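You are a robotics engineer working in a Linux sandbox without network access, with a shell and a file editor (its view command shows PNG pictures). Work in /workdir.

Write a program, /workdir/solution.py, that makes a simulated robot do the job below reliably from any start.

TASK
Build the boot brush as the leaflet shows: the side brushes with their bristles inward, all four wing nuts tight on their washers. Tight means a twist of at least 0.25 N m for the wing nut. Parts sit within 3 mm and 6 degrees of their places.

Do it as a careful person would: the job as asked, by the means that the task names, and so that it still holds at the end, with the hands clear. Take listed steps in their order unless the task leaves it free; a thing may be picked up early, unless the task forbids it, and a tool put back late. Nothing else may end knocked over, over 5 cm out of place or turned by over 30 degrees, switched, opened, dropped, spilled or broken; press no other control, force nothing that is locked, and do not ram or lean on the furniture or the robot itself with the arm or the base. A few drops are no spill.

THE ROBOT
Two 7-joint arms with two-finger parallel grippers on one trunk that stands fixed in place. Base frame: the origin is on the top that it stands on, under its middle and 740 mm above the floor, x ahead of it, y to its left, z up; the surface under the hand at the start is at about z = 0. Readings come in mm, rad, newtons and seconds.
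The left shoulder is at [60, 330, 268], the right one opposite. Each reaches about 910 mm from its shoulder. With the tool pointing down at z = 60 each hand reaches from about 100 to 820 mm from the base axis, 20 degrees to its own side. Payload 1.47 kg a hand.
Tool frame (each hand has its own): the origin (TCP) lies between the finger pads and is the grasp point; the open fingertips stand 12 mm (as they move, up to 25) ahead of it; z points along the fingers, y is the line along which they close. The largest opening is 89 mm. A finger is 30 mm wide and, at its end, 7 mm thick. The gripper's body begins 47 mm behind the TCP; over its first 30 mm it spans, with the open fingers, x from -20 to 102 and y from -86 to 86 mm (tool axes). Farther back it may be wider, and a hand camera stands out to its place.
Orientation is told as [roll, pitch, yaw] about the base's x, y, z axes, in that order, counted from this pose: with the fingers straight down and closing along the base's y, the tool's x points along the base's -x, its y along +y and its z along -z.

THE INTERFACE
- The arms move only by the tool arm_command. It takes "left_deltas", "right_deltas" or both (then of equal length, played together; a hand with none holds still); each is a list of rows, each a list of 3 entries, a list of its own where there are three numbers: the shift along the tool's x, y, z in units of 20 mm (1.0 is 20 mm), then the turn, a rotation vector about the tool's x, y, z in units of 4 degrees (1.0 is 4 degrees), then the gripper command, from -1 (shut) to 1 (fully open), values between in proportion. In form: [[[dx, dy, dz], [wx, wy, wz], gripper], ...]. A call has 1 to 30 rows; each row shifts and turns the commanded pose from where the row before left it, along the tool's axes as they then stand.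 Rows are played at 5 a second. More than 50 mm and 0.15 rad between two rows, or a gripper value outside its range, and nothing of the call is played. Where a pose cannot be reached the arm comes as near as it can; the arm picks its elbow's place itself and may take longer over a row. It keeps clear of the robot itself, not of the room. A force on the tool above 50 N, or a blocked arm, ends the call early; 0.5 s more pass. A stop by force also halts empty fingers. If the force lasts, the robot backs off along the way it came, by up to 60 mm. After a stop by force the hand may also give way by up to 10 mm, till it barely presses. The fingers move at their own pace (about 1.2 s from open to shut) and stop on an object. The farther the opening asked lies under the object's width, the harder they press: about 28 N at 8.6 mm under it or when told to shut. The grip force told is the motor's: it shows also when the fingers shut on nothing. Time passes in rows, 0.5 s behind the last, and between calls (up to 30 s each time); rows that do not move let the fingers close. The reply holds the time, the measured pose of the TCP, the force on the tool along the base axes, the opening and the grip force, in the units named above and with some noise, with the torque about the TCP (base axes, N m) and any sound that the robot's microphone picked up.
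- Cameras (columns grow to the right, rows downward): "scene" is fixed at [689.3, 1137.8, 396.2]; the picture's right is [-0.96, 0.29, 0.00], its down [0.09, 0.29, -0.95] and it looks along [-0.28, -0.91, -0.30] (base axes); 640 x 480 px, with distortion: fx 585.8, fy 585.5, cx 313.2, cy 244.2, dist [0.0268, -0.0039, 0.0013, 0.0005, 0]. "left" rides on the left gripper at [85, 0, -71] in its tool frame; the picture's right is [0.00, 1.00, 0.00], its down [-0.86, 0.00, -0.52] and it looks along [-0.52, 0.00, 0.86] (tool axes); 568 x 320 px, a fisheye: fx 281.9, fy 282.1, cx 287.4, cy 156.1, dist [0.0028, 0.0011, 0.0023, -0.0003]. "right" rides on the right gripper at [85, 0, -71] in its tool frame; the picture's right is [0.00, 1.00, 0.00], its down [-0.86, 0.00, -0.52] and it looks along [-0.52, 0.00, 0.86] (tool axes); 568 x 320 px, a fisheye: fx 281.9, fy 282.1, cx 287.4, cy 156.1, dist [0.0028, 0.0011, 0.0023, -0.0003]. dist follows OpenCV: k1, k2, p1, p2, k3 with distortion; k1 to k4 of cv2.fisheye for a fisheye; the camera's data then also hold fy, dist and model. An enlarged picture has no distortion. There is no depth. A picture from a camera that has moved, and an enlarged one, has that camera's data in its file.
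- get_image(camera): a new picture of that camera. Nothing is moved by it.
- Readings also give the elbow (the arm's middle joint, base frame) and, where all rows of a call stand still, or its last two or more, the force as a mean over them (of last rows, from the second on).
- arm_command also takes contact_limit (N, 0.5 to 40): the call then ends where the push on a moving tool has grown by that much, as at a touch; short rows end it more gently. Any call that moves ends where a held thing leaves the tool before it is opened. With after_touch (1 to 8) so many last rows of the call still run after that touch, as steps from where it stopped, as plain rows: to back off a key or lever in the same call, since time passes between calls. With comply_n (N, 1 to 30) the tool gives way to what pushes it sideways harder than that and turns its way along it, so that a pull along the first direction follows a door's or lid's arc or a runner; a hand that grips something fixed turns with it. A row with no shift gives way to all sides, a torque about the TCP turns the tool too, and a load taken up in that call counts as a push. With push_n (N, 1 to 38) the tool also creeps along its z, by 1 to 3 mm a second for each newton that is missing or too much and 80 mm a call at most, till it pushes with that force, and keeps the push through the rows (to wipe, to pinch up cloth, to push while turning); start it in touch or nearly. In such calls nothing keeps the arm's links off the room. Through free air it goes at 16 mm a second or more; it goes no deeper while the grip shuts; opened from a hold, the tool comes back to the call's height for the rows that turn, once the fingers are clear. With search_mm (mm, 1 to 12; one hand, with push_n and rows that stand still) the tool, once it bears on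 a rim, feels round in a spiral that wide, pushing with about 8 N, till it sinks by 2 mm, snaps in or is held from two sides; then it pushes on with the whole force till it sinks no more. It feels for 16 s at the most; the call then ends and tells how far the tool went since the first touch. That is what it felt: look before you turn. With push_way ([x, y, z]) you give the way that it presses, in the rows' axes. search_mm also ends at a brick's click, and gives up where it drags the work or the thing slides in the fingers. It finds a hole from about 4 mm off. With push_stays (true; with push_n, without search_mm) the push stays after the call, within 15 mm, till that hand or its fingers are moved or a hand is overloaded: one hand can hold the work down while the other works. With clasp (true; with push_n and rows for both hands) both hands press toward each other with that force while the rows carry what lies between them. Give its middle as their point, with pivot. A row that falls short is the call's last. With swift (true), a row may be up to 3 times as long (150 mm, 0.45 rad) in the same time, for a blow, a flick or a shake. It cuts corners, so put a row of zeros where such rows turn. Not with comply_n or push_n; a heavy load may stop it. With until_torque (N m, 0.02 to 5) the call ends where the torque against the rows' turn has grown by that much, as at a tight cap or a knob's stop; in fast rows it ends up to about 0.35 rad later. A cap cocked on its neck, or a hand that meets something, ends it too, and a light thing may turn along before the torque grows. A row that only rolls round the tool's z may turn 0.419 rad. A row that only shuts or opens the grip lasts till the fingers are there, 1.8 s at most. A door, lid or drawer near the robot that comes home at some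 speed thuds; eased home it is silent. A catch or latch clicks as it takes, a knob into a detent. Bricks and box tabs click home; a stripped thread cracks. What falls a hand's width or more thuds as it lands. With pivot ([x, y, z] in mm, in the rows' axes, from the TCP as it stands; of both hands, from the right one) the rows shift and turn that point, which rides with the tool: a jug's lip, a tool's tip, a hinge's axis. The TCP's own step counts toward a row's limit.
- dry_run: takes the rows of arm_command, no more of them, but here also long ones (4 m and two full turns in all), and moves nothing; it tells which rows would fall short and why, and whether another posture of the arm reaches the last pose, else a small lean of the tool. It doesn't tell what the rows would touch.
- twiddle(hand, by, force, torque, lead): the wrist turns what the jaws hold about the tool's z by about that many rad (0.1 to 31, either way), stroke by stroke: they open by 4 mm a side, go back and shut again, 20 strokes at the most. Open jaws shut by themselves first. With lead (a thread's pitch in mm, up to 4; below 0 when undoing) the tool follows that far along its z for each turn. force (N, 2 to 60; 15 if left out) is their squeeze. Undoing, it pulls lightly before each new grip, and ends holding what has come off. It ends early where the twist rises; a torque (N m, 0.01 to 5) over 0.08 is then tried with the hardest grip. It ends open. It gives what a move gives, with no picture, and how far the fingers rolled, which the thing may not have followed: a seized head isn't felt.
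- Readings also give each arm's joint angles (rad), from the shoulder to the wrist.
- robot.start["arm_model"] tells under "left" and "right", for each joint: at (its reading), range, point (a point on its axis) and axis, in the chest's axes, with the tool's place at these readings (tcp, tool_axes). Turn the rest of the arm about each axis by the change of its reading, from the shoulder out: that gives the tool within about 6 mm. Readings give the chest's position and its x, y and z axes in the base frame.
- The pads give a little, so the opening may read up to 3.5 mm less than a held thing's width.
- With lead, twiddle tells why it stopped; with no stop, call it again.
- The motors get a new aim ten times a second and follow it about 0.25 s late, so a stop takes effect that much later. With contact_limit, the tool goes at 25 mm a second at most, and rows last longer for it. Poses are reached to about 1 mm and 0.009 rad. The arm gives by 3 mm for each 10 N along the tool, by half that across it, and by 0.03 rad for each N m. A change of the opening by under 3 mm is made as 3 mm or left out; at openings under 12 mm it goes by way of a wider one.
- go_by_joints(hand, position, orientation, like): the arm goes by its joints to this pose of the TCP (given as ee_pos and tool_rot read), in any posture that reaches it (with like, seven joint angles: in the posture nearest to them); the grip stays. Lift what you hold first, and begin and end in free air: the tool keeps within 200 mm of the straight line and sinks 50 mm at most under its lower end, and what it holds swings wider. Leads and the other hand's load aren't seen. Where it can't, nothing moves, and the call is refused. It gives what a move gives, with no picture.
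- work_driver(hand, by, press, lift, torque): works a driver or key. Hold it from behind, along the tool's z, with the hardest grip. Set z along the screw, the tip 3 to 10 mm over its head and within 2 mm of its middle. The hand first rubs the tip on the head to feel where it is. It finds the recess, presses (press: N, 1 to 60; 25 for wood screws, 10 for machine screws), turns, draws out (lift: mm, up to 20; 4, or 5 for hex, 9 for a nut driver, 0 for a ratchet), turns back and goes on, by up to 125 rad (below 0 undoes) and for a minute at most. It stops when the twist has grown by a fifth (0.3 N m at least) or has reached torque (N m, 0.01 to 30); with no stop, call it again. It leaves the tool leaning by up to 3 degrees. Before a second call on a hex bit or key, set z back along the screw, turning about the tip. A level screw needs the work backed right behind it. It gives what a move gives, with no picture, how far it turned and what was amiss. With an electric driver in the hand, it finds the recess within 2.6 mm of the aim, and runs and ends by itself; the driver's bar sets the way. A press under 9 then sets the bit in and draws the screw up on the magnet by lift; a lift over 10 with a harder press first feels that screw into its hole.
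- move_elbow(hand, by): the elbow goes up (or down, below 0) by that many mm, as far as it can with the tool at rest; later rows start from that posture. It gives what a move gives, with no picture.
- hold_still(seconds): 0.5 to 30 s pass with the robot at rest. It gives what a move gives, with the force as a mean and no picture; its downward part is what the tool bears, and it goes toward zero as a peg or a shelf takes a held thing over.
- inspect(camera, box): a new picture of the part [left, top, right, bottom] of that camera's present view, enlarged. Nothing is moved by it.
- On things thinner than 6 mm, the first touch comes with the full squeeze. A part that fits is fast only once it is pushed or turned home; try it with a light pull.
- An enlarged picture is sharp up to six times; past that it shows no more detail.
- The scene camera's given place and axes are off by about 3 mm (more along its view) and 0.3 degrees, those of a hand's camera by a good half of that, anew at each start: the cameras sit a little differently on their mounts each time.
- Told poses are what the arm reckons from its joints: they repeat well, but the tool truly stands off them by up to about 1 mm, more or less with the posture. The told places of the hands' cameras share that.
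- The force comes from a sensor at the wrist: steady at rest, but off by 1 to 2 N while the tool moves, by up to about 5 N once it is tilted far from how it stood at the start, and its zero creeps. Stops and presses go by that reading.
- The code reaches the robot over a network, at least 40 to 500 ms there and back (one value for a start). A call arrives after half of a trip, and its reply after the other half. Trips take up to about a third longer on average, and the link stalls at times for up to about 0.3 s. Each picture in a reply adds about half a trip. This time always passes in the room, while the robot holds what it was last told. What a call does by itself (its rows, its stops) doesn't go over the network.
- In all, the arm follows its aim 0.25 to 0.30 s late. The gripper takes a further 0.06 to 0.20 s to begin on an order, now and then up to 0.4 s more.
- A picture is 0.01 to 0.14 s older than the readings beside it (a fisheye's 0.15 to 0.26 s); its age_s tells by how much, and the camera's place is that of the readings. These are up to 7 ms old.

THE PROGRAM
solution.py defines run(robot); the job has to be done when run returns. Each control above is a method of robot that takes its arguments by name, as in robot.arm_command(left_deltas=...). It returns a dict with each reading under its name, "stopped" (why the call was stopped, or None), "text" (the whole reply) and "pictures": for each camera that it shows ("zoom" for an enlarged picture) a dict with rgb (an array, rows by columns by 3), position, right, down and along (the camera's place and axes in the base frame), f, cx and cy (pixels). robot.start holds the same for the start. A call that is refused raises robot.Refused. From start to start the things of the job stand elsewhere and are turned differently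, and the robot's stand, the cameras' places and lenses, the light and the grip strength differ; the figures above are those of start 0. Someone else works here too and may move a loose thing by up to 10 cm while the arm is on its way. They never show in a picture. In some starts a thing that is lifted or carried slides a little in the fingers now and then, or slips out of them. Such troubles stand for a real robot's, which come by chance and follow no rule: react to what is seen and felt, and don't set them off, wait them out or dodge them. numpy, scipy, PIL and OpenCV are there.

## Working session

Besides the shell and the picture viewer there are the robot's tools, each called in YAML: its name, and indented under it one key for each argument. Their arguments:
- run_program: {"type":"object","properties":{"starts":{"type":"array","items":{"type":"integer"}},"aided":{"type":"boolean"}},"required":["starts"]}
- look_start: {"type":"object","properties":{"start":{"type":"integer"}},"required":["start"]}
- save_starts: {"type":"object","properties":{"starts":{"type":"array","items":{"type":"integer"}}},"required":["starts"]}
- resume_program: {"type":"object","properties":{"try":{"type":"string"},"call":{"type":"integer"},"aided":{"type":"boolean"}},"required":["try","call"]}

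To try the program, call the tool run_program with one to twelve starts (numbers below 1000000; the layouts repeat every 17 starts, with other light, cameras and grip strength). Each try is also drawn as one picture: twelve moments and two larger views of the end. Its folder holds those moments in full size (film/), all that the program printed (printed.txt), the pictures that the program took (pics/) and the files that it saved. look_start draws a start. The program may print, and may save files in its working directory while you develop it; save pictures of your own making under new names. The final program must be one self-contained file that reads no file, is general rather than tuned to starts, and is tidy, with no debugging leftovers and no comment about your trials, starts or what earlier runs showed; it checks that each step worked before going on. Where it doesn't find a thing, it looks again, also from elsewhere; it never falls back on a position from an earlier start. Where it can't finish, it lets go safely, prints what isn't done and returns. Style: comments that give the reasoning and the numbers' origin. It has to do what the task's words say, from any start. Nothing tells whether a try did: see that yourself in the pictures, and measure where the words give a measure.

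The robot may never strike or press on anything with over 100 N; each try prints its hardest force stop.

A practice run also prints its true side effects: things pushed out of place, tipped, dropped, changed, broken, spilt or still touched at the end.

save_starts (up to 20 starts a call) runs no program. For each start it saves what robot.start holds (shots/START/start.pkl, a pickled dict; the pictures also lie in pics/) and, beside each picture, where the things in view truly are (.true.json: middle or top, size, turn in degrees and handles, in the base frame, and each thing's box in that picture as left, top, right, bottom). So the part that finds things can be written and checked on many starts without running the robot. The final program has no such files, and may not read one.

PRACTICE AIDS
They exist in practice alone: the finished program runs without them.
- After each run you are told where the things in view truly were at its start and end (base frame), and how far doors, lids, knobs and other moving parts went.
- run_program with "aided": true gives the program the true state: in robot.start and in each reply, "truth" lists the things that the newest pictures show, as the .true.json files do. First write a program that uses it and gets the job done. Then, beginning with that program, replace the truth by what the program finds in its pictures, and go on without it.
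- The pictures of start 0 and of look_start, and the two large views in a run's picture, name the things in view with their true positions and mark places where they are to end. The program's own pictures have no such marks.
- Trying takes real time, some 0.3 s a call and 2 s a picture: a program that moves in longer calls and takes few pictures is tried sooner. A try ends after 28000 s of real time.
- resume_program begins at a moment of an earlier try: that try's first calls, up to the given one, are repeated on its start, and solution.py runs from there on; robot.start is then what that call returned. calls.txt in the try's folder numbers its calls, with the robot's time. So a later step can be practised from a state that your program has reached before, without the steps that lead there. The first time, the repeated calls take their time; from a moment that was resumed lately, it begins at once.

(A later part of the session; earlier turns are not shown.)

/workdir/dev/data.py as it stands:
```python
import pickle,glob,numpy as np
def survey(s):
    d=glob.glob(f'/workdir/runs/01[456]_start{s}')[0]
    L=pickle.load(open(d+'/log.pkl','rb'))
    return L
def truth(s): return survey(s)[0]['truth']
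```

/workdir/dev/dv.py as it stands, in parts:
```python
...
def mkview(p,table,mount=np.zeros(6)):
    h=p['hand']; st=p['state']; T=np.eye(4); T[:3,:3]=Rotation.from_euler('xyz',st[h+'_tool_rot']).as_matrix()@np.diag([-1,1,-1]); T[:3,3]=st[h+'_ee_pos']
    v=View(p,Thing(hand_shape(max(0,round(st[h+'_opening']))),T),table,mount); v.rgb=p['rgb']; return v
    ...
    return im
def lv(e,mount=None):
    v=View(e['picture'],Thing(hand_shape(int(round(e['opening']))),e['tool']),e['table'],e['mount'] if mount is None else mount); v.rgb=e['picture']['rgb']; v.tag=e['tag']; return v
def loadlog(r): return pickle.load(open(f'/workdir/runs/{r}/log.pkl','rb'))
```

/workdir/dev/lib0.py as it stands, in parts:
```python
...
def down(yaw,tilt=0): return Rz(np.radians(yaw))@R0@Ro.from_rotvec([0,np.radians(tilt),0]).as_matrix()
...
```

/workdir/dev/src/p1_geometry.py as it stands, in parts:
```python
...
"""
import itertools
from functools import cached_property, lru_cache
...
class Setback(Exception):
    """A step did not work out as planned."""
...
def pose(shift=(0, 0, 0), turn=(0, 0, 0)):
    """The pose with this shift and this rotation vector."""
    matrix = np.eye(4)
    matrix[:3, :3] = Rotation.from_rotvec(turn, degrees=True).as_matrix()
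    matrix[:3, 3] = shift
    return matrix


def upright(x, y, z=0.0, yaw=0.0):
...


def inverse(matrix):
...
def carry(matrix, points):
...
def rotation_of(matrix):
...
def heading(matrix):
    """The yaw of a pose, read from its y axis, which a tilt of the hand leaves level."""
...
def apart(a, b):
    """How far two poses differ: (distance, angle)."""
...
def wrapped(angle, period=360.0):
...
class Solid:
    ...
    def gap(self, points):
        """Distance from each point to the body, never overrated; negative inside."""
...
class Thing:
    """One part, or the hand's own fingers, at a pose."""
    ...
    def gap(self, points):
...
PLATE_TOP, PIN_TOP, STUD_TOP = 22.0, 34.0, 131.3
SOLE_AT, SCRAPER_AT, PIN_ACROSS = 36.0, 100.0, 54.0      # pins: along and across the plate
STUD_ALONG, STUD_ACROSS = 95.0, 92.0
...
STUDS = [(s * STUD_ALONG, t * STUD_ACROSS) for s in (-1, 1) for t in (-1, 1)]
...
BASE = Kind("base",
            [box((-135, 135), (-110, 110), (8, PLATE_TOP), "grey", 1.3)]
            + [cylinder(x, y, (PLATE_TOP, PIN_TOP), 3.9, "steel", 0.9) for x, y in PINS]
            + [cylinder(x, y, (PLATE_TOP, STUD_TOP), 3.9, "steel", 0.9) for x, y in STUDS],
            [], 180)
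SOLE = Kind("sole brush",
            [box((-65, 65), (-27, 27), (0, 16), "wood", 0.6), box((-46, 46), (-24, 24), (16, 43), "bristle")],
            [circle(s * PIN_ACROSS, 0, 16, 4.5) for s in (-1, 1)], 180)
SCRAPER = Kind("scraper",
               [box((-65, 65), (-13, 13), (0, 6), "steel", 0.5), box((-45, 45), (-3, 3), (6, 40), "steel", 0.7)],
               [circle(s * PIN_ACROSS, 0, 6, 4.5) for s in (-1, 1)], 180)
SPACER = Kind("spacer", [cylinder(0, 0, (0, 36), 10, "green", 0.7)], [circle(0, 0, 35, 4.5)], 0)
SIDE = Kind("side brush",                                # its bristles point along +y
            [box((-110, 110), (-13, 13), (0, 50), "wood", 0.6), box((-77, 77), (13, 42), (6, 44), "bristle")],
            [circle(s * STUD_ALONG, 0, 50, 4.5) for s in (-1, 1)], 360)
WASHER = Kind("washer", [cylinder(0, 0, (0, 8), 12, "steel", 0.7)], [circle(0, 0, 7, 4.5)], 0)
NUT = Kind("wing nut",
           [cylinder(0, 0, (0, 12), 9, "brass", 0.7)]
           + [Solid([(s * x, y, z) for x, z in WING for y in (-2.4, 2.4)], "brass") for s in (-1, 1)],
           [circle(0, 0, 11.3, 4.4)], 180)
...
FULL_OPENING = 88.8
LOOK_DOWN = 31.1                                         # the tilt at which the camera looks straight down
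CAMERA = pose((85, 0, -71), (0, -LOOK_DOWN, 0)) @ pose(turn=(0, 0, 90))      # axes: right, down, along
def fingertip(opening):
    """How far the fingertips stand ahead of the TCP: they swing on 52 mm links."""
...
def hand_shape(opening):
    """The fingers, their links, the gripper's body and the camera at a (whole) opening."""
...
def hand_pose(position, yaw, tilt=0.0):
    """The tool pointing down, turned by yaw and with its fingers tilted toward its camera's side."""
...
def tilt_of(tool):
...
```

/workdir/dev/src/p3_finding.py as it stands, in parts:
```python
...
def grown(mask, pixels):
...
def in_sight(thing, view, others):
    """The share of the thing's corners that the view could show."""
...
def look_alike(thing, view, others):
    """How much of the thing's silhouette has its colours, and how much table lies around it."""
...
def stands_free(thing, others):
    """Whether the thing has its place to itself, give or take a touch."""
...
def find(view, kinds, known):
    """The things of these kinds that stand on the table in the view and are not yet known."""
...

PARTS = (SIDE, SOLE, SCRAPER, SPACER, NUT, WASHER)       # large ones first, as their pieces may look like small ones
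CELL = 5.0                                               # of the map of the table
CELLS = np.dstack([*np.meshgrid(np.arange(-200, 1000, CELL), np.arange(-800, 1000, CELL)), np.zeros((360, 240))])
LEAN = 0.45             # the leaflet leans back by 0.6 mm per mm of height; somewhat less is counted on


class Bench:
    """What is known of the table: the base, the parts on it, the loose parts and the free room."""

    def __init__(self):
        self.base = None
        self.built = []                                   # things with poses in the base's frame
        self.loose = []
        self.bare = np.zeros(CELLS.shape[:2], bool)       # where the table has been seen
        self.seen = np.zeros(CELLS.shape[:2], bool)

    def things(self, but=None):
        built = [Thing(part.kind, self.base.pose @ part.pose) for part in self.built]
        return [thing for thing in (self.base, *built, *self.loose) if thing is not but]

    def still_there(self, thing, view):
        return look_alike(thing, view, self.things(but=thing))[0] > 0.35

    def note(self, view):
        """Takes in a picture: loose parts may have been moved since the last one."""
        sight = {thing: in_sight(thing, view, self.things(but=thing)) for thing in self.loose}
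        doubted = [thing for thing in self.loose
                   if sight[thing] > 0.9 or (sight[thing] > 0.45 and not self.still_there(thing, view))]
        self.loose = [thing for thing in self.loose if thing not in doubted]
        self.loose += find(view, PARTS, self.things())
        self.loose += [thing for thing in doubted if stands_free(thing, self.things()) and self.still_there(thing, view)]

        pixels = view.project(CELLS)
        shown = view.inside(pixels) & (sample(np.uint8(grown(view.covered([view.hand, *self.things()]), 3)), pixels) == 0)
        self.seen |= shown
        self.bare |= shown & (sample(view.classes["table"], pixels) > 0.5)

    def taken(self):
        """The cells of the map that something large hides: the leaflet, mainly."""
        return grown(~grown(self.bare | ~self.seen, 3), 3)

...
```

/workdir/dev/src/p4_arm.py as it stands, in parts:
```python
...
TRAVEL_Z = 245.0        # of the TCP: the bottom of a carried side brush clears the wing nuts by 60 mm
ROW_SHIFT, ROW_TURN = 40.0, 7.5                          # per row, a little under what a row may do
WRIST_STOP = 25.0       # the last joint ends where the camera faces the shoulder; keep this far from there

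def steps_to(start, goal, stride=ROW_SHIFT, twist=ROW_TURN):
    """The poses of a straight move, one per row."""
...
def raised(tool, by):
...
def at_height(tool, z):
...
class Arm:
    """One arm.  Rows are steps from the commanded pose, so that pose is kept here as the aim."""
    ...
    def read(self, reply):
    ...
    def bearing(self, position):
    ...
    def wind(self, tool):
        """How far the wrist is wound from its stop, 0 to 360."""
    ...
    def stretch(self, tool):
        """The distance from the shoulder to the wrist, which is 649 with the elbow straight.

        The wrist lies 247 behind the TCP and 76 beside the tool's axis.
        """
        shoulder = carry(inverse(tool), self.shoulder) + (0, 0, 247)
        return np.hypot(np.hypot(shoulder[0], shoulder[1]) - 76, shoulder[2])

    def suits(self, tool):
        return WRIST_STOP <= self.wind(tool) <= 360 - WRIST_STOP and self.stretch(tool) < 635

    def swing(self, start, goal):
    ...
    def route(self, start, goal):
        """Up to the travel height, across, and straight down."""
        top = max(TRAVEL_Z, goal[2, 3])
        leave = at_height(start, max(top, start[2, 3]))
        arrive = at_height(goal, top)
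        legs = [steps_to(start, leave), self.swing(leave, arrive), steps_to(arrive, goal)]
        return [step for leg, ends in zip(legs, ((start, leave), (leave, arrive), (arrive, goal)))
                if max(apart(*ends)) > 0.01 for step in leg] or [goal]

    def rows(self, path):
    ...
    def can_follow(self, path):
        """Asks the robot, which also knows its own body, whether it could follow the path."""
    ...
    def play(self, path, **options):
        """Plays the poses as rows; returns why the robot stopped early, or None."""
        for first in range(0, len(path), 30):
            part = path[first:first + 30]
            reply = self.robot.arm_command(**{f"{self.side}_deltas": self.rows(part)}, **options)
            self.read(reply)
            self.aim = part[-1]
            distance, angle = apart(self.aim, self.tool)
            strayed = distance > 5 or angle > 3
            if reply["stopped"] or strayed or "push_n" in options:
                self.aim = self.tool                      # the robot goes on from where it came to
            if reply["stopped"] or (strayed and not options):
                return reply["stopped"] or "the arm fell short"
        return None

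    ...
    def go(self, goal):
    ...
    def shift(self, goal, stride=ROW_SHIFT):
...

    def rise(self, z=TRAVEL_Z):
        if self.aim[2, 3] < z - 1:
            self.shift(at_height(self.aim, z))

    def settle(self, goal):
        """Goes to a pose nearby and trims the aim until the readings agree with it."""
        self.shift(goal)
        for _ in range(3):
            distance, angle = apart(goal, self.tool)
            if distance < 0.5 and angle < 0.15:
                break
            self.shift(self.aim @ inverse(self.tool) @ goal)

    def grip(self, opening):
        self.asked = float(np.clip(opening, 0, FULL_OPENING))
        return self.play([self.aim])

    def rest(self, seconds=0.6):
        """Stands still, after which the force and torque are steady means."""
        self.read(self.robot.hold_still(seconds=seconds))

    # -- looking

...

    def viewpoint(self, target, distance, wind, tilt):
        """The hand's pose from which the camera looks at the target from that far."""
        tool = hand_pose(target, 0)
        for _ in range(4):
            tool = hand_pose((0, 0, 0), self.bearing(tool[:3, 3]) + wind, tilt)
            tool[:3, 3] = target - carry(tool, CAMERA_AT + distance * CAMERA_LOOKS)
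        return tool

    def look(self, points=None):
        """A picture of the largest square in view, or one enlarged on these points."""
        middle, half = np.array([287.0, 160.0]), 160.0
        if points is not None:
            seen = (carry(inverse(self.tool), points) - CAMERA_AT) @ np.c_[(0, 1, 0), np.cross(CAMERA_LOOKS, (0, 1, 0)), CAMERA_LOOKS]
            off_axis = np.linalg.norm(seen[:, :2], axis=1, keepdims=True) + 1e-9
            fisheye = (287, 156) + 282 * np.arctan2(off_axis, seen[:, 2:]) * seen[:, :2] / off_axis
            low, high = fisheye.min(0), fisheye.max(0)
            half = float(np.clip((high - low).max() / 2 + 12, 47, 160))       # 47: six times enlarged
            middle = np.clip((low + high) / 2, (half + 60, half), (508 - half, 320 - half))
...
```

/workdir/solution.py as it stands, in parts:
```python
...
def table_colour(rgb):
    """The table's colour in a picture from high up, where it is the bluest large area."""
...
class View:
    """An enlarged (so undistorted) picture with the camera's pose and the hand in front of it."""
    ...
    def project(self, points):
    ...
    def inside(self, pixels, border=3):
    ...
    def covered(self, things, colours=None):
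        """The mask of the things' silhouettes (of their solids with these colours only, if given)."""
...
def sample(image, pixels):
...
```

View /tmp/m2.png

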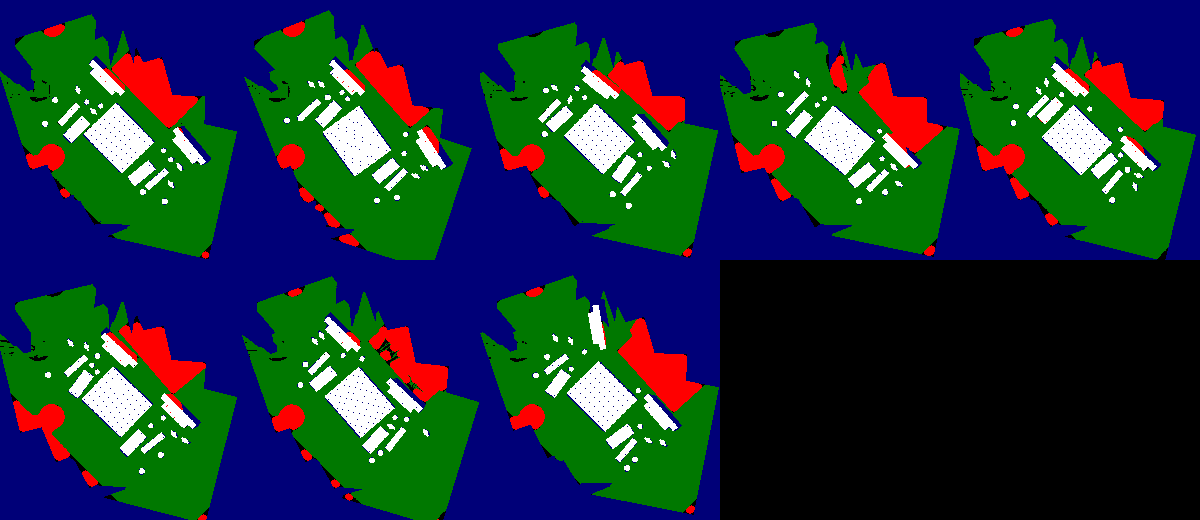

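```bash
cd /workdir; python3 - <<'E'
p='dev/src/p3_finding.py'; s=open(p).read()
old=s[s.index('PARTS = (SIDE'):]
new='''PARTS = (SIDE, SOLE, SCRAPER, SPACER, NUT, WASHER)       # large ones first, as their pieces may look like small ones
LEAN = 0.45             # the leaflet leans back by 0.6 mm per mm of height; somewhat less is counted on


class Bench:
    """What is known of the table: the base, the parts on it, the loose parts and what stands around."""

    def __init__(self):
        self.base = None
        self.built = []                                   # things with poses in the base's frame
        self.loose = []
        self.room = np.zeros((0, 3))                      # points on the leaflet and whatever else is large

    def assembly(self):
        return [self.base, *(Thing(part.kind, self.base.pose @ part.pose) for part in self.built)]

    def things(self, but=None):
        return self.assembly() + [thing for thing in self.loose if thing is not but]

    def lying(self, kind):
        return [thing for thing in self.loose if thing.kind is kind]

    def still_there(self, thing, view):
        return look_alike(thing, view, self.things(but=thing))[0] > 0.35

    def note(self, view):
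        """Takes in a picture.  What it shows well is found anew, as it may have been moved."""
        sight = {thing: in_sight(thing, view, self.assembly()) for thing in self.loose}
        doubted = [thing for thing in self.loose
                   if sight[thing] > 0.9 or (sight[thing] > 0.45 and not self.still_there(thing, view))]
        self.loose = [thing for thing in self.loose if thing not in doubted]
        self.loose += find(view, PARTS, self.things())
        self.loose += [thing for thing in doubted if stands_free(thing, self.things()) and self.still_there(thing, view)]

    def map_room(self, views):
        """Puts a leaning wall round every large area where the views show neither table nor parts."""
        steps = np.arange(-700.0, 700.0, 5.0)
        cells = np.dstack([*np.meshgrid(steps, steps), np.zeros((len(steps),) * 2)]) + self.base.pose[:3, 3]
        seen, bare = np.zeros((2, *cells.shape[:2]), bool)
        for view in views:
            pixels = view.project(cells)
            known = grown(view.covered([view.hand, *self.things()]), 4)
            shown = view.inside(pixels) & (sample(np.uint8(known), pixels) == 0)
            seen |= shown
            bare |= shown & (sample(view.classes["table"], pixels) > 0.5)
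        taken = grown(~grown(bare | ~seen, 3), 3)
        foot = cells[taken & grown(~taken, 1)]
        away = foot - self.base.pose[:3, 3]
        slope = away * LEAN / np.linalg.norm(away, axis=1, keepdims=True) + (0, 0, 1)
        self.room = np.vstack([foot + z * slope for z in range(0, 340, 8)])      # the leaflet is 330 high

    def obstacles(self, near, but=None):
        """Points on everything that the hand could touch when it works near a place."""
        points = np.vstack([self.room, *(carry(thing.pose, thing.kind.skin) for thing in self.things(but))])
        return points[np.linalg.norm(points[:, :2] - near[:2], axis=1) < 200]


def clearance(tool, opening, obstacles):
    """How far the hand stays from the points.  What lies below the fingertips does not count."""
    hand = Thing(hand_shape(round(opening)), tool)
    above = obstacles[obstacles[:, 2] > carry(tool, hand.kind.corners)[:, 2].min() - 1]
    return hand.gap(above).min() if len(above) else np.inf


'''
s=s.replace(old,new); open(p,'w').write(s)

p='dev/src/p4_arm.py'; s=open(p).read()
s=s.replace('''WRIST_STOP = 25.0 ''','''FULL_STRETCH = 635.0    # shoulder to wrist; the elbow is straight at 649
WRIST_STOP = 25.0 ''')
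s=s.replace('''        """The distance from the shoulder to the wrist, which is 649 with the elbow straight.

        The wrist lies 247 behind the TCP and 76 beside the tool's axis.
        """''','''        """The distance from the shoulder to the wrist, which lies 247 behind the TCP and 76 beside its axis."""''')
s=s.replace('''self.stretch(tool) < 635
''','''self.stretch(tool) < FULL_STRETCH

    def drawn_in(self, tool):
        """The pose, moved level toward the shoulder until it is in reach."""
        for _ in range(40):
            if self.stretch(tool) < FULL_STRETCH:
                break
            inward = self.shoulder[:2] - tool[:2, 3]
            tool = upright(*(4 * inward / np.linalg.norm(inward))) @ tool
        return tool
''')
s=s.replace('''        leave = at_height(start, max(top, start[2, 3]))
        arrive = at_height(goal, top)
        legs = [steps_to(start, leave), self.swing(leave, arrive), steps_to(arrive, goal)]
        return [step for leg, ends in zip(legs, ((start, leave), (leave, arrive), (arrive, goal)))
                if max(apart(*ends)) > 0.01 for step in leg] or [goal]
''','''        leave = self.drawn_in(at_height(start, max(top, start[2, 3])))
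        arrive = self.drawn_in(at_height(goal, top))
        return steps_to(start, leave) + [*map(self.drawn_in, self.swing(leave, arrive))] + steps_to(arrive, goal)
''')
s=s.replace("strayed = distance > 5 or angle > 3","strayed = distance > 8 or angle > 3")
s=s.replace('''            if reply["stopped"] or strayed or "push_n" in options:''','''            if reply["stopped"] or strayed:''')
old=s[s.index('    def rise('):s.index('    def grip(')]
new='''    def rise(self, z=TRAVEL_Z):
        if self.aim[2, 3] < z - 1:
            self.shift(self.drawn_in(at_height(self.aim, z)))

    def settle(self, goal):
        """Goes to a pose nearby and trims the aim by what the readings still lack.

        The joints stick by about half a mm, so a full correction would only hunt to and fro.
        """
        self.shift(goal)
        for _ in range(2):
            lack = inverse(self.tool) @ goal
            if np.linalg.norm(lack[:3, 3]) < 0.6 and np.linalg.norm(rotation_of(lack)) < 0.25:
                break
            self.shift(self.aim @ pose(0.7 * lack[:3, 3], 0.7 * rotation_of(lack)))

    def sink(self, depth, limit, stride=5.0):
        """Goes straight down until something resists with that force; tells whether something did."""
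        goal = raised(self.aim, -depth)
        return self.play(steps_to(self.aim, goal, stride) + [goal], contact_limit=limit) is not None

'''
s=s.replace(old,new)
old=s[s.index('    def viewpoint('):]
new='''    def viewpoint(self, target, distance, wind, tilt):
        """The hand's pose from which the camera looks at the target from that far."""
        tool = hand_pose(target, 0)
        for _ in range(4):
            tool = hand_pose((0, 0, 0), self.bearing(tool[:3, 3]) + wind, tilt)
            tool[:3, 3] = target - carry(tool @ CAMERA, (0, 0, distance))
        return tool

    def look(self):
        """A picture of the largest square in view that the gripper's body stays out of."""
        picture = self.robot.inspect(camera=self.side, box=[135, 0, 439, 304])["pictures"]["zoom"]
        if self.table is None:
            self.table = table_colour(picture["rgb"])
        return View(picture, self.hand(), self.table, self.mount)


'''
s=s.replace(old,new); open(p,'w').write(s)
E
cat > dev/src/p5_plan.py <<'E'
# --------------------------------------------------------------------------
# Choosing a grasp
# --------------------------------------------------------------------------

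SPACER_AT, SIDE_AT, WASHER_AT, NUT_AT = 22.0, 58.0, 108.0, 116.0      # the stack on a stud: heights of the undersides

# The leaflet's steps, each with the seats of its parts in the base's frame.
STEPS = ((SOLE, [upright(s * SOLE_AT, 0, PLATE_TOP, 90) for s in (-1, 1)]),
         (SCRAPER, [upright(s * SCRAPER_AT, 0, PLATE_TOP, 90) for s in (-1, 1)]),
         (SPACER, [upright(x, y, SPACER_AT) for x, y in STUDS]),
         (SIDE, [upright(0, -STUD_ACROSS, SIDE_AT), upright(0, STUD_ACROSS, SIDE_AT, 180)]),
         (WASHER, [upright(x, y, WASHER_AT) for x, y in STUDS]),
         (NUT, [upright(x, y, NUT_AT) for x, y in STUDS]))

PICK_ROOM, RELEASE_ROOM = 12.0, 6.0                      # the opening over the part's width
LOOK_ABOVE = 100.0      # this far above its grasp, the camera has a part and its neighbours in view
HOVER = 45.0            # a held part this far above the pins or studs leaves them in view
PALM = 46.0             # behind the TCP

Grasp = namedtuple("Grasp", "tool width cost")           # the tool's pose in the part's frame
Stop = namedtuple("Stop", "arm grasp target turn tool worth")      # where the hand takes or leaves a part


def grasps(kind):
    """The ways to hold a part.  The fingers close across it; the cost ranks them."""
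    def grasp(width, lowest, tilt=0, along=0, across=0, cost=0):
        sin, cos = np.sin(np.radians(tilt)), np.cos(np.radians(tilt))
        tip = fingertip(width)
        if kind.radius < 50:                              # a small part goes by the lower corner of a tilted pad
            along -= tip * sin + 8 * np.sign(tilt)
        position = (-along, across, lowest + tip * cos + 15 * abs(sin))
        return Grasp(hand_pose(position, 0, tilt), width, cost + abs(tilt) / 10)

    if kind is SOLE:                                     # by its block, just high enough to clear its neighbour's
        return [grasp(54, 7, tilt, along, cost=abs(along) / 8) for tilt in (0, 10) for along in (0, -15, 15)]
    if kind is SCRAPER:                                  # by its blade; a tilt lifts the camera over the studs
        return [grasp(6, 16, tilt, along, cost=abs(along) / 8) for tilt in (0, 10, 20, 30) for along in (0, -15)]
    if kind is SIDE:                                     # over block and bristles, off the middle so that one end is in view
        near = [grasp(55, 15, tilt, 22, across) for tilt in (0, 15) for across in (14.5, -14.5)]
        return [way if way.tool[1, 3] > 0 else way._replace(tool=upright(0, 0, 0, 180) @ way.tool) for way in near]
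    if kind is SPACER:                                   # by its top, as the stud comes up between the fingers
        return [grasp(20, 24), grasp(20, 20, 20, cost=3)]
    width = 24 if kind is WASHER else 18                 # a nut by its hub, with the wings between the fingers
    return [grasp(width, 2.5), grasp(width, 1.5, 15, cost=4)]


def turns(kind):
    """The turns about z that make no difference to a part on the table."""
    return np.arange(0, 360, kind.symmetry or 15)


def release_height(kind, grasp, seat):
    """The height of the part's underside when it is let go: a spacer slides the last bit by itself."""
    return max(seat[2, 3], STUD_TOP + 6 - PALM - grasp.tool[2, 3]) if kind is SPACER else seat[2, 3]


def worth(arm, tool, room):
    """Ranks a pose of the hand: by its clearance up to 10 mm, then by how easy it is for the arm."""
    return min(room, 10) - max(arm.stretch(tool) - 590, 0) / 20 - ((arm.wind(tool) - 180) / 150) ** 4


def picks(bench, arms, kind, ways):
    """Every way in which a hand could take one of the loose parts."""
    for thing in bench.lying(kind):
        obstacles = bench.obstacles(thing.middle, but=thing)
        for grasp, turn in itertools.product(ways, turns(kind)):
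            tool = thing.pose @ upright(0, 0, 0, turn) @ grasp.tool
            able = [arm for arm in arms if arm.suits(tool) and arm.suits(raised(tool, LOOK_ABOVE))]
            room = clearance(tool, grasp.width + PICK_ROOM, obstacles) if able else 0
            for arm in able if room > 1 else ():
                yield Stop(arm, grasp, thing, turn, tool, worth(arm, tool, room) + 5 * thing.score)


def places(bench, arms, kind, ways, seats):
    """Every way in which a hand could put a part on one of the free seats."""
    for seat in seats:
        where = bench.base.pose @ seat
        obstacles = bench.obstacles(where[:3, 3])
        for arm, grasp in itertools.product(arms, ways):
            wound = arm.bearing(where[:3, 3]) + FIRST_WIND - heading(where)
            for turn in [wound] if kind is NUT else turns(kind):
                tool = at_height(where, release_height(kind, grasp, seat)) @ upright(0, 0, 0, turn) @ grasp.tool
                if arm.suits(tool) and arm.suits(arm.drawn_in(at_height(tool, TRAVEL_Z))):
                    room = clearance(tool, grasp.width + RELEASE_ROOM, obstacles)
                    if room > 1:
                        yield Stop(arm, grasp, seat, turn, tool, worth(arm, tool, room))


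E
cat > dev/src/p6_nut.py <<'E'
# --------------------------------------------------------------------------
# Turning a wing nut down
# --------------------------------------------------------------------------

PITCH = 1.25            # M8
THREAD_AT = 124.0       # a nut slides this far down its stud before the thread takes
FIRST_WIND, LAST_WIND = 325.0, 45.0                      # the wrist's range; screwing on unwinds it
WINGS_CLEAR = 52.0      # the opening at which the fingers pass round the 40 mm wings
TIGHT = 0.4             # N m, well over the 0.25 asked; the pads are forced open from about 0.8 on


class Screwing:
    """Turns one nut with the wrist, half a turn at a time, after which the wings lie as before."""

    def __init__(self, arm, axis):
        """axis: where the stud stands, as (x, y).  The hand has just set the nut on it."""
        self.arm, self.axis = arm, np.array(axis)
        self.bottom = NUT_AT + 2.5 + fingertip(18)        # the TCP with the pads on the hub of a seated nut
        self.z = arm.tool[2, 3]

    def turn(self, angle, per_row, **options):
        """Turns about the stud, clockwise from above if the angle is positive, and follows the thread down."""
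        count = int(np.ceil(abs(angle) / per_row))
        drop = min(max(angle, 0) / 360 * PITCH, max(self.z - self.bottom, 0))
        self.z -= drop
        centre = upright(*self.axis)
        return self.arm.play([centre @ upright(0, 0, -drop * share, -angle * share) @ inverse(centre) @ self.arm.aim
                              for share in np.arange(1, count + 1) / count], **options)

    def regrip(self):
        """Lets go, winds back by half a turn and takes the hub again, centred on the stud."""
        arm = self.arm
        arm.grip(WINGS_CLEAR)
        if self.turn(-180, 22.5):
            raise Setback("the hand caught on the wing nut")
        lack = np.append(self.axis, self.z) - arm.tool[:3, 3]
        arm.shift(hand_pose(arm.aim[:3, 3] + 0.6 * lack, heading(arm.aim)))
        arm.grip(0)
        if not 15 < arm.opening < 26:
            raise Setback("the fingers did not close on the wing nut's hub")

    def twist(self):
        return self.arm.torque[2]

    def room(self):
        return self.arm.wind(self.arm.aim) - LAST_WIND

    def run(self):
        arm = self.arm
        # The thread takes under a light push, which the arm's give makes of 1.2 mm.
        arm.play([raised(arm.aim, -1.2)])
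        self.turn(self.room(), 20, until_torque=0.2)
        turned = FIRST_WIND - LAST_WIND
        for _ in range(24):
            self.regrip()
            # It seats after about six turns.  A stop comes 0.3 s late, so the last strokes are slow.
            stopped = self.turn(180, 20 if turned < 4.5 * 360 else 6, until_torque=0.25)
            turned += 180
            if (stopped or self.twist() > 0.15) and self.tighten():
                return
        raise Setback("the wing nut does not get tight")

    def tighten(self):
        """Turns on in small steps and reads the twist at rest; tells whether it got to TIGHT."""
        while self.room() > -15:
            if self.twist() > TIGHT:
                return True
            self.turn(2 if self.twist() > 0.1 else 4, 2)
        return False


E
cat > dev/src/p7_job.py <<'E'
# --------------------------------------------------------------------------
# The job
# --------------------------------------------------------------------------

PARKED = {"left": hand_pose((380, 560, 350), 215), "right": hand_pose((300, -300, 350), 190)}

# Where the cameras look down for the parts, in the base's frame: first around it, then farther out.
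NEAR_STATIONS = ((260, 40), (260, -120), (0, 0), (-260, 40), (-260, -120))
FAR_STATIONS = ((420, -120), (420, 80), (200, 200), (0, -150), (0, 200), (-200, 200), (-420, 80), (-420, -120))


class Job:
    def __init__(self, robot):
        self.arms = [Arm(robot, "left"), Arm(robot, "right")]
        self.middle = np.mean([arm.tool[:3, 3] for arm in self.arms], axis=0) * (1, 1, 0)     # of the work, roughly
        self.bench = Bench()
        self.active = None
        self.held = None                                  # the part in the active hand, in the tool's frame
        self.taken_from = None                            # where that part stood

    # -- looking around

    def use(self, arm):
        """One arm works at a time; the other waits high up and to its side."""
        for other in self.arms:
            if other is not arm and self.active in (other, None):
                other.go(PARKED[other.side])
        self.active = arm

    def look_at(self, arm, target, distance=450, wind=180, tilt=LOOK_DOWN):
        """A view of the target, from about the side asked; None if the arm gets to no such place."""
        target = np.array(target, float)
        for lean, swing in itertools.product((tilt, 15), (0, -30, 30, -60, 60, -100, 100)):
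            goal = arm.viewpoint(target, distance, wind + swing, lean)
            if arm.suits(goal) and clearance(goal, FULL_OPENING, self.bench.room) > 20:
                self.use(arm)
                if arm.can_follow(arm.route(arm.aim, goal)):
                    arm.go(goal)
                    return arm.look()
        return None

    def find_base(self):
        """Looks down on the middle of the work, then on places around it."""
        bench = self.bench
        for dx, dy in ((0, 0), (-120, 0), (0, -120), (120, 0), (0, 120), (-200, -200), (200, 200), (200, -200), (-200, 200)):
            view = self.look_at(self.arms[0], self.middle + (dx, dy, 0), 480)
            for base in find(view, [BASE], []) if view else ():
                # The base looks the same either way round: keep its frame as it was, at first with x to the left.
                before = heading(bench.base.pose) if bench.base else 90
                base.pose = upright(*base.pose[:3, 3], before + wrapped(heading(base.pose) - before, 180))
                bench.base, self.middle = base, base.pose[:3, 3]
                return
        raise Setback("the base is nowhere to be seen")

    def calibrate(self, arm):
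        """Finds how the camera sits on this hand, from five sides of the base."""
        centre = carry(self.bench.base.pose, (0, 0, PLATE_TOP))
        views = [self.look_at(arm, centre, *stand) for stand in
                 ((430, 180), (360, 95), (325, 40, 0), (360, 265), (325, 200 if arm.side == "left" else 320, 0))]
        views = [view for view in views if view]
        mount, base, share = calibrate(self.bench.base, views, [])
        if len(views) < 3 or share < 0.8:
            raise Setback(f"the {arm.side} camera's views of the base do not agree")
        arm.mount, self.bench.base = mount, base
        return views

    def search(self, stations, arms, enough=lambda: False):
        """Looks down on each station with the arm on its side, until enough is known."""
        views = []
        for station in stations:
            target = carry(self.bench.base.pose, (*station, 0))
            arm = self.arms[station[0] < 0]
            view = self.look_at(arm, target) if arm in arms and not enough() else None
            if view:
                self.bench.note(view)
                views.append(view)
        return views

    def all_known(self, steps):
        return all(len(self.bench.lying(kind)) >= len(seats) for kind, seats in steps)

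    def survey(self):
        for arm in self.arms:
            arm.rise(350)
        self.find_base()
        views = []
        for arm in self.arms:
            views += self.calibrate(arm) + self.search(NEAR_STATIONS, [arm])
        views += self.search(FAR_STATIONS[::-1], self.arms, lambda: self.all_known(STEPS))
        self.bench.map_room(views)

    # -- one part

    def choose(self, kind, seats):
        """The best pair of a pick and a place that one arm can do with one grasp."""
        ways = grasps(kind)
        starts, ends = list(picks(self.bench, self.arms, kind, ways)), list(places(self.bench, self.arms, kind, ways, seats))

        def best(stops, arm, grasp):
            return max((stop for stop in stops if stop.arm is arm and stop.grasp is grasp), key=lambda stop: stop.worth, default=None)

        def rank(pair):
            pick, place = pair
            return pick.worth + place.worth - pick.grasp.cost + (pick.arm is self.active)

        for _ in range(60):
            pairs = [(best(starts, arm, grasp), best(ends, arm, grasp)) for arm in self.arms for grasp in ways]
            pairs = [pair for pair in pairs if all(pair)]
            if not pairs:
                break
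            pick, place = max(pairs, key=rank)
            arm = pick.arm
            self.use(arm)
            if not arm.can_follow(arm.route(arm.aim, raised(pick.tool, LOOK_ABOVE)) + [pick.tool]):
                starts = [stop for stop in starts if stop is not pick]
            elif not arm.can_follow(arm.route(arm.aim, place.tool)):
                ends = [stop for stop in ends if stop is not place]
            else:
                return pick, place
        raise Setback(f"no {kind.name} is in sight and in reach")

    def take(self, pick):
        """Looks at the part from close by, grips it and lifts it."""
        arm, grasp, kind = pick.arm, pick.grasp, pick.target.kind
        arm.go(raised(pick.tool, LOOK_ABOVE))
        view = arm.look()
        self.bench.note(view)
        known = min(self.bench.lying(kind), key=lambda thing: np.linalg.norm(thing.middle - pick.target.middle), default=None)
        if not known or np.linalg.norm(known.middle - pick.target.middle) > 15:
            raise Setback(f"the {kind.name} is no longer where it was")
        turn = heading(pick.target.pose) + pick.turn - heading(known.pose)
        if kind.symmetry:
            turn -= wrapped(turn, kind.symmetry)
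        part = known.pose @ upright(0, 0, 0, turn)
        tool = part @ grasp.tool
        if not arm.suits(tool) or clearance(tool, grasp.width + PICK_ROOM, self.bench.obstacles(known.middle, but=known)) < 0:
            raise Setback(f"there is no room for the fingers at the {kind.name}")

        arm.asked = grasp.width + PICK_ROOM
        arm.settle(raised(tool, LOOK_ABOVE - 25))
        if arm.sink(LOOK_ABOVE - 25, 4):
            if arm.tool[2, 3] > tool[2, 3] + 1.5:
                raise Setback(f"the fingers met something on the way down to the {kind.name}")
            arm.shift(raised(arm.aim, 1))                 # they touched the table
        if not self.bench.still_there(known, arm.look()):
            raise Setback(f"the {kind.name} is not between the fingers")
        arm.grip(0)
        if abs(arm.opening - grasp.width) > 3.5:
            raise Setback(f"the fingers did not close on the {kind.name}")
        # Closing has centred and squared the part; along the pads it lies as it stood.
        in_hand = inverse(grasp.tool)
        in_hand[[0, 2], 3] = (inverse(arm.tool) @ part)[[0, 2], 3]
        self.held, self.taken_from = Thing(kind, in_hand), arm.tool @ in_hand
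        self.bench.loose.remove(known)
        arm.shift(raised(arm.aim, 60), 15)

    def check_grip(self, grasp):
        if abs(self.active.opening - grasp.width) > 3.5:
            kind, self.held = self.held.kind, None
            raise Setback(f"the {kind.name} has slipped out of the fingers")

    def sight(self, place):
        """From one picture: how the part lies in the hand, and where its seat is."""
        arm, bench = place.arm, self.bench
        view = arm.look()
        part, share = fit(Thing(self.held.kind, arm.tool @ self.held.pose), [view], [], (2, 0.7, 1.5, 0.7, 1.5, 0.7), 5)
        if share < 0.7:
            raise Setback(f"the {part.kind.name} is not seen in the hand as it was taken")
        self.held.pose = inverse(arm.tool) @ part.pose
        base, share = fit(bench.base, [view], [part, *bench.things()[1:]], (2, 2, 1, 0, 0, 0.5), 5)
        if share < 0.7:
            raise Setback("the base is not where it was")
        bench.base = Thing(BASE, at_height(base.pose, 0))
        return base.pose @ place.target @ upright(0, 0, 0, place.turn)

    def insert(self, place):
        """Lowers the held part over its pins or studs until it rests."""
        arm, kind = place.arm, self.held.kind
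        entry = (PIN_TOP if kind in (SOLE, SCRAPER) else STUD_TOP) - place.target[2, 3]
        rest = (THREAD_AT if kind is NUT else release_height(kind, place.grasp, place.target)) - place.target[2, 3]
        seat = self.bench.base.pose @ place.target @ upright(0, 0, 0, place.turn)
        self.check_grip(place.grasp)
        arm.go(raised(seat, entry + HOVER) @ inverse(self.held.pose))
        for miss in ((0, 0), (0, 0), (1.5, 0), (-1.5, 0), (0, 1.5), (0, -1.5)):
            self.check_grip(place.grasp)
            seat = self.sight(place)
            above = raised(seat, entry + 4) @ upright(*miss) @ inverse(self.held.pose)
            arm.shift(raised(above, HOVER - 4))
            arm.settle(above)

            def height():
                return (arm.tool @ self.held.pose)[2, 3] - seat[2, 3]

            # The bevels of pin and hole lead the part in from about 2 mm off, with a few newtons.
            arm.sink(9, 8, 1.5)
            if height() < entry - 3.5:
                arm.sink(height() - rest - 3, 10)
                arm.sink(height() - rest + (0 if kind is SPACER else 2.5), 4, 1.5)
                if height() < rest + 2:
                    return seat
            arm.shift(raised(arm.aim, entry + HOVER - height()), 10)
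        raise Setback(f"the {kind.name} does not go onto its seat")

    def let_go(self, width):
        arm = self.active
        arm.grip(width + RELEASE_ROOM)
        self.held = None
        arm.shift(raised(arm.aim, 70), 15)
        arm.grip(FULL_OPENING)

    def fit_one(self, kind, seats):
        """Puts one part on one of the seats, and returns that seat."""
        pick, place = self.choose(kind, seats)
        arm = pick.arm
        self.take(pick)
        seat = self.insert(place)
        if kind is NUT:
            axis = (arm.tool @ self.held.pose)[:2, 3]
            self.held = None
            Screwing(arm, axis).run()
        self.let_go(WINGS_CLEAR if kind is NUT else pick.grasp.width)
        self.confirm(arm, Thing(kind, seat if kind is not NUT else upright(*seat[:3, 3], heading(arm.tool))))
        self.bench.built.append(Thing(kind, place.target))
        return place.target

    def confirm(self, arm, part):
        view = arm.look()
        seen, share = fit(part, [view], [], (1.5, 1.5, 2, 1, 1, 8 if part.kind is NUT else 1), 4)
        own = look_alike(seen, view, [])[0]
        return seen, share, own

    def recover(self):
        """Puts back what the hand holds and looks at the table anew."""
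        arm = self.active
        if self.held:
            tool = self.taken_from @ inverse(self.held.pose)
            arm.go(raised(tool, 60))
            arm.sink(62, 4)
            self.bench.loose.append(Thing(self.held.kind, self.taken_from))
            self.held.score = 0.5
            self.held = None
        self.let_go(arm.opening)

    def build(self):
        self.survey()
        for kind, seats in STEPS:
            free = list(seats)
            for _ in range(len(seats) + 8):
                try:
                    if not self.all_known([(kind, free)]):
                        self.search(NEAR_STATIONS + FAR_STATIONS, self.arms, lambda: self.all_known([(kind, free)]))
                    seat = self.fit_one(kind, free)
                    free = [other for other in free if other is not seat]
                except Setback as setback:
                    print(f"Trying again: {setback}.")
                    self.recover()
                if not free:
                    break
            else:
                raise Setback(f"{len(free)} {kind.name} not fitted")


def run(robot):
    job = Job(robot)
    try:
        job.build()
    except Setback as setback:
        print(f"Not finished: {setback}.")
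    job.use(None)
E
sed -i 's/^import itertools$/import itertools\nfrom collections import namedtuple/' dev/src/p1_geometry.py
cat > dev/hooks.py <<'E'


# ---- dev hooks
import pickle as _pk, traceback as _tb, time as _time, sys as _sys
np.set_printoptions(precision=2,suppress=True,linewidth=190)
LOG=[]; TAG=['']; _F=open('trace.txt','w'); _N=[0]; _T=[0.]; _TRUTH=[None]; _JOB=[None]
def P(*a): print(f'[{_N[0]} {_T[0]:.0f}s]',*a,file=_F,flush=True)
_print=print
def print(*a,**k):
    _print(*a,**k)
    if 'file' not in k: P('PRINT',*a)
class _Rob:
    def __init__(s,r): s._r=r; s.start=r.start; s.Refused=r.Refused
    def __getattr__(s,n):
        f=getattr(s._r,n)
        def g(**k):
            r=f(**k); _N[0]+=1; _T[0]=r.get('time_s',_T[0])
            if 'truth' in r: _TRUTH[0]=r['truth']
            extra=[l for l in r['text'].split('\n') if l and not l.startswith(('left','right','chest','time_s','stopped in'))]
            if n=='arm_command' and (r['stopped'] or extra): P('   stop:',r['stopped'],extra)
            if n=='dry_run' and 'fall short' in r['text']: P('   dry:',r['text'][:150])
            return r
        return g
_View_init=View.__init__
def _vi(self,picture,hand,table,mount):
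    _View_init(self,picture,hand,table,mount); self.n=len(LOG); j=_JOB[0]
    d={k:picture[k] for k in('f','cx','cy')}; d['png']=cv2.imencode('.png',picture['rgb'])[1]
    LOG.append(dict(picture=d,tool=hand.pose,opening=hand.kind.solids[3].corners[:,1].max()*-2,table=table,mount=np.array(mount),tag=_sys._getframe(2).f_code.co_name,call=_N[0],
        things=[(t.kind.name,t.pose) for t in j.bench.things()] if j and j.bench.base else [],held=(j.held.kind.name,j.held.pose.copy()) if j and j.held else None,truth=_TRUTH[0]))
View.__init__=_vi
def dump(): _pk.dump(LOG,open('log.pkl','wb'))
def _d(a,b): m=inverse(a)@b; return f'{m[:3,3]} {rotation_of(m)}'
_fit=fit
def fit(thing,views,others,spread,reach):
    r=_fit(thing,views,others,spread,reach); c=_sys._getframe(1).f_code.co_name
    if c!='on_table': P(f'  fit {c} #{views[0].n}',thing.kind.name,_d(thing.pose,r[0].pose),f'{r[1]:.2f}',np.round(look_alike(r[0],views[0],others),2))
    return r
def _wrap(cls,name,after=None,before=None):
    f=getattr(cls,name)
    def g(s,*a,**k):
        if before: before(s,*a,**k)
        r=f(s,*a,**k)
        if after: after(s,r,*a,**k)
        return r
    setattr(cls,name,g)
def _st(a): return f'at {a.tool[:3,3]} e {_d(a.aim,a.tool)} F {a.force} T {a.torque} op {a.opening}'
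_wrap(Job,'__init__',lambda s,r,*a:_JOB.__setitem__(0,s))
_wrap(Job,'calibrate',lambda s,r,arm:P('mount',arm.side,arm.mount,len(r),'base',s.bench.base.pose[:2,3],round(heading(s.bench.base.pose),1)))
_wrap(Job,'survey',lambda s,r:P('survey',[(t.kind.name[:3],*t.pose[:2,3].round().astype(int).tolist(),round(t.score,2)) for t in s.bench.loose]))
_wrap(Job,'choose',lambda s,r,k,se:P('=====',k.name,r[0].arm.side,'pick',r[0].tool[:3,3].round(),f'wind {r[0].arm.wind(r[0].tool):.0f} tilt {tilt_of(r[0].tool):.0f} worth {r[0].worth-5*r[0].target.score:.1f} g',r[0].grasp.tool[:3,3],'seat',r[1].target[:2,3],f'wind {r[1].arm.wind(r[1].tool):.0f} worth {r[1].worth:.1f}'))
_wrap(Arm,'sink',lambda s,r,*a:P('  sink',np.round(a,1),r,_st(s)))
_wrap(Arm,'settle',lambda s,r,g:P('  settled',_d(g,s.tool)))
_wrap(Job,'take',lambda s,r,p:P('  taken',s.held.pose[:3,3],_st(p.arm)))
_wrap(Screwing,'turn',lambda s,r,a,*b,**k:a>0 and P('  turn',round(a),round(s.arm.wind(s.arm.tool)),_st(s.arm)))
_run=run
def run(robot):
    t=_time.time()
    try: _run(_Rob(robot))
    except Exception: _print(_tb.format_exc()); P(_tb.format_exc())
    finally: P('END',_time.time()-t,_time.process_time()); dump()
E
cat > dev/mk.sh <<'E'
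#!/bin/bash
cd /workdir; cat dev/src/p*.py dev/hooks.py $1 > solution.py; python3 -m pyflakes solution.py 2>/dev/null; python3 -m py_compile solution.py
E
chmod +x dev/mk.sh; dev/mk.sh
python3 - <<'E'
p='/workdir/dev/dv.py'; s=open(p).read()
s=s.replace("def lv(e,mount=None):\n","KINDS={k.name:k for k in(BASE,*PARTS)}\ndef lv(e,mount=None):\n    if 'png' in e['picture']: e['picture']['rgb']=cv2.imdecode(e['picture']['png'],1)\n")
s=s.replace("v.tag=e['tag']; return v","v.tag=e['tag']\n    v.things=[Thing(KINDS[n],p) for n,p in e.get('things',[])]; v.held=e.get('held') and Thing(KINDS[e['held'][0]],e['tool']@e['held'][1]); return v")
open(p,'w').write(s)
E
cat > /tmp/c.py <<'E'
exec(open('/workdir/dev/dv.py').read())
import time
C=pickle.load(open('dev/cal.pkl','rb'))
class FA(Arm):
    def __init__(s,side): s.side=side; s.shoulder=np.array([60,330 if side=='left' else -330,268.])
arms=[FA('left'),FA('right')]
for s in (0,3,9):
    L=survey(s); B=Bench(); VV=[]
    for h,idx in(('left',(6,4,2)),('right',(16,14,12))):
        tab,mount,bp=C[s][h]; B.base=Thing(BASE,bp)
        for i in idx: v=mkview(L[i],tab,mount); VV.append(v); B.note(v)
    B.map_room(VV)
    for kind,seats in STEPS:
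        free=list(seats)
        while free:
            t=time.time(); ways=grasps(kind); S=list(picks(B,arms,kind,ways)); E=list(places(B,arms,kind,ways,free))
            pr=[(a,b) for a in S for b in E if a.arm is b.arm and a.grasp is b.grasp]
            a,b=max(pr,key=lambda p:p[0].worth+p[1].worth-p[0].grasp.cost)
            print(s,kind.name,a.arm.side,a.tool[:3,3].round(),round(tilt_of(a.tool)),a.grasp.tool[:3,3],round(a.worth-5*a.target.score,1),b.target[:2,3],round(b.worth,1),len(S),len(E),round(time.time()-t,1))
            B.loose.remove(a.target); B.built.append(Thing(kind,b.target)); free=[f for f in free if f is not b.target]
E
python3 /tmp/c.py
```

```text
0 sole brush left [247. 109.  29.] 0 [ 0.    0.   29.34] 10.0 [-36.   0.] 10.0 30 42 0.1
0 sole brush left [539. 397.  29.] 0 [ 0.    0.   29.34] 8.4 [36.  0.] 1.5 12 24 0.1
0 scraper left [115. 124.  43.] 10 [ 0.    0.   43.09] 10.0 [-100.    0.] 10.0 48 20 0.1
0 scraper left [569. 451.  43.] 10 [ 0.    0.   43.09] 10.0 [100.   0.] 10.0 16 8 0.1
0 spacer left [587. 189.  49.] 0 [ 0.   0.  49.3] 10.0 [-95. -92.] 2.7 180 259 0.7
0 spacer left [433.  41.  49.] 0 [ 0.   0.  49.3] 10.0 [-95.  92.] 2.7 152 178 0.5
0 spacer left [626. 331.  49.] 0 [ 0.   0.  49.3] 10.0 [ 95. -92.] 2.7 105 97 0.3
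0 spacer left [280.  -5.  49.] 0 [ 0.   0.  49.3] 10.0 [95. 92.] 2.7 82 46 0.1
0 side brush left [717. 342.  37.] 0 [22.   14.5  37.16] 10.0 [  0. -92.] 10.0 10 12 0.0
0 side brush left [ 300. -105.   37.] 0 [-22.    14.5   37.16] 9.9 [ 0. 92.] 10.0 6 6 0.0
0 washer left [606. 529.  28.] 0 [ 0.    0.   27.75] 10.0 [-95.  92.] 10.0 244 255 0.3
0 washer left [506. 548.  28.] 0 [ 0.    0.   27.75] 10.0 [-95. -92.] 10.0 204 174 0.2
0 washer left [143. 173.  28.] 0 [ 0.    0.   27.75] 10.0 [ 95. -92.] 10.0 162 93 0.2
0 washer left [105.  50.  28.] 0 [ 0.    0.   27.75] 10.0 [95. 92.] 10.0 80 43 0.0
0 wing nut left [655. 466.  28.] 0 [ 0.   0.  27.8] 10.0 [ 95. -92.] 7.1 17 12 0.0
0 wing nut right [223. -57.  28.] 0 [ 0.   0.  27.8] 10.0 [-95.  92.] 6.5 15 10 0.0
0 wing nut left [710. 455.  28.] 0 [ 0.   0.  27.8] 10.0 [95. 92.] 6.3 9 6 0.0
0 wing nut left [199.   2.  28.] 0 [ 0.   0.  27.8] 10.0 [-95. -92.] 6.0 6 4 0.0
3 sole brush left [241. 110.  29.] 0 [ 0.    0.   29.34] 10.0 [-36.   0.] 10.0 30 42 0.1
3 sole brush left [501. 409.  29.] 0 [ 0.    0.   29.34] 10.0 [36.  0.] 1.5 12 24 0.1
3 scraper left [187.  49.  43.] 10 [ 0.    0.   43.09] 10.0 [-100.    0.] 10.0 40 20 0.1
3 scraper left [529. 502.  43.] 10 [ 0.    0.   43.09] 10.0 [100.   0.] 10.0 16 8 0.1
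3 spacer right [339.  61.  49.] 0 [ 0.   0.  49.3] 10.0 [-95. -92.] 2.7 160 259 0.8
3 spacer right [414.  36.  49.] 0 [ 0.   0.  49.3] 10.0 [-95.  92.] 2.7 94 178 0.5
3 spacer left [589. 335.  49.] 0 [ 0.   0.  49.3] 10.0 [ 95. -92.] 2.7 57 97 0.3
3 spacer left [610. 368.  49.] 0 [ 0.   0.  49.3] 10.0 [95. 92.] 2.7 40 46 0.1
3 side brush left [274. -94.  37.] 0 [-22.    14.5   37.16] 10.0 [ 0. 92.] 10.0 10 12 0.0
3 side brush left [706. 329.  37.] 0 [22.   14.5  37.16] 10.0 [  0. -92.] 10.0 4 6 0.0
3 washer left [96. 17. 28.] 0 [ 0.    0.   27.75] 10.0 [-95. -92.] 10.0 242 255 0.2
3 washer left [123. 185.  28.] 0 [ 0.    0.   27.75] 10.0 [-95.  92.] 10.0 162 174 0.2
3 washer left [571. 545.  28.] 0 [ 0.    0.   27.75] 10.0 [ 95. -92.] 10.0 82 93 0.1
3 washer left [489. 597.  28.] 0 [ 0.    0.   27.75] 10.0 [95. 92.] 10.0 42 43 0.0
3 wing nut left [134. -33.  28.] 0 [ 0.   0.  27.8] 10.0 [ 95. -92.] 7.1 18 12 0.0
3 wing nut right [188. -58.  28.] 0 [ 0.   0.  27.8] 10.0 [-95.  92.] 6.5 12 10 0.0
3 wing nut left [602. 435.  28.] 0 [ 0.   0.  27.8] 8.8 [95. 92.] 6.3 6 6 0.0
3 wing nut left [645. 409.  28.] 0 [ 0.   0.  27.8] 10.0 [-95. -92.] 6.0 2 4 0.0
9 sole brush left [506. 414.  29.] 0 [ 0.    0.   29.34] 10.0 [-36.   0.] 10.0 20 42 0.1
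9 sole brush left [171. 205.  29.] 0 [15.    0.   29.34] 7.8 [36.  0.] 1.5 8 24 0.1
9 scraper left [142. 120.  43.] 10 [ 0.    0.   43.09] 10.0 [-100.    0.] 10.0 40 20 0.1
9 scraper left [581. 444.  43.] 10 [ 0.    0.   43.09] 10.0 [100.   0.] 10.0 16 8 0.1
9 spacer left [652. 346.  49.] 0 [ 0.   0.  49.3] 10.0 [-95. -92.] 2.7 232 260 0.7
9 spacer left [614. 302.  49.] 0 [ 0.   0.  49.3] 10.0 [-95.  92.] 2.7 192 179 0.6
9 spacer left [301.  78.  49.] 0 [ 0.   0.  49.3] 10.0 [ 95. -92.] 2.7 152 98 0.4
9 spacer left [232.  58.  49.] 0 [ 0.   0.  49.3] 10.0 [95. 92.] 2.7 81 46 0.2
9 side brush left [719. 271.  37.] 0 [-22.    14.5   37.16] 9.5 [ 0. 92.] 10.0 9 12 0.0
9 side brush left [338. -38.  37.] 0 [22.   14.5  37.16] 6.3 [  0. -92.] 10.0 6 6 0.0
9 washer left [74. 48. 28.] 0 [ 0.    0.   27.75] 10.0 [-95.  92.] 10.0 248 255 0.2
9 washer left [511. 508.  28.] 0 [ 0.    0.   27.75] 10.0 [-95. -92.] 10.0 164 174 0.2
9 washer left [621. 555.  28.] 0 [ 0.    0.   27.75] 10.0 [ 95. -92.] 10.0 124 93 0.1
9 washer left [ 24. 166.  28.] 0 [ 0.    0.   27.75] 10.0 [95. 92.] 10.0 84 43 0.1
9 wing nut left [265. 104.  28.] 0 [ 0.   0.  27.8] 9.9 [ 95. -92.] 7.1 22 12 0.0
9 wing nut right [188.  -2.  28.] 0 [ 0.   0.  27.8] 10.0 [-95.  92.] 6.6 14 10 0.0
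9 wing nut left [695. 383.  28.] 0 [ 0.   0.  27.8] 10.0 [95. 92.] 6.3 8 6 0.0
9 wing nut left [652. 469.  28.] 0 [ 0.   0.  27.8] 10.0 [-95. -92.] 5.9 4 4 0.0
```

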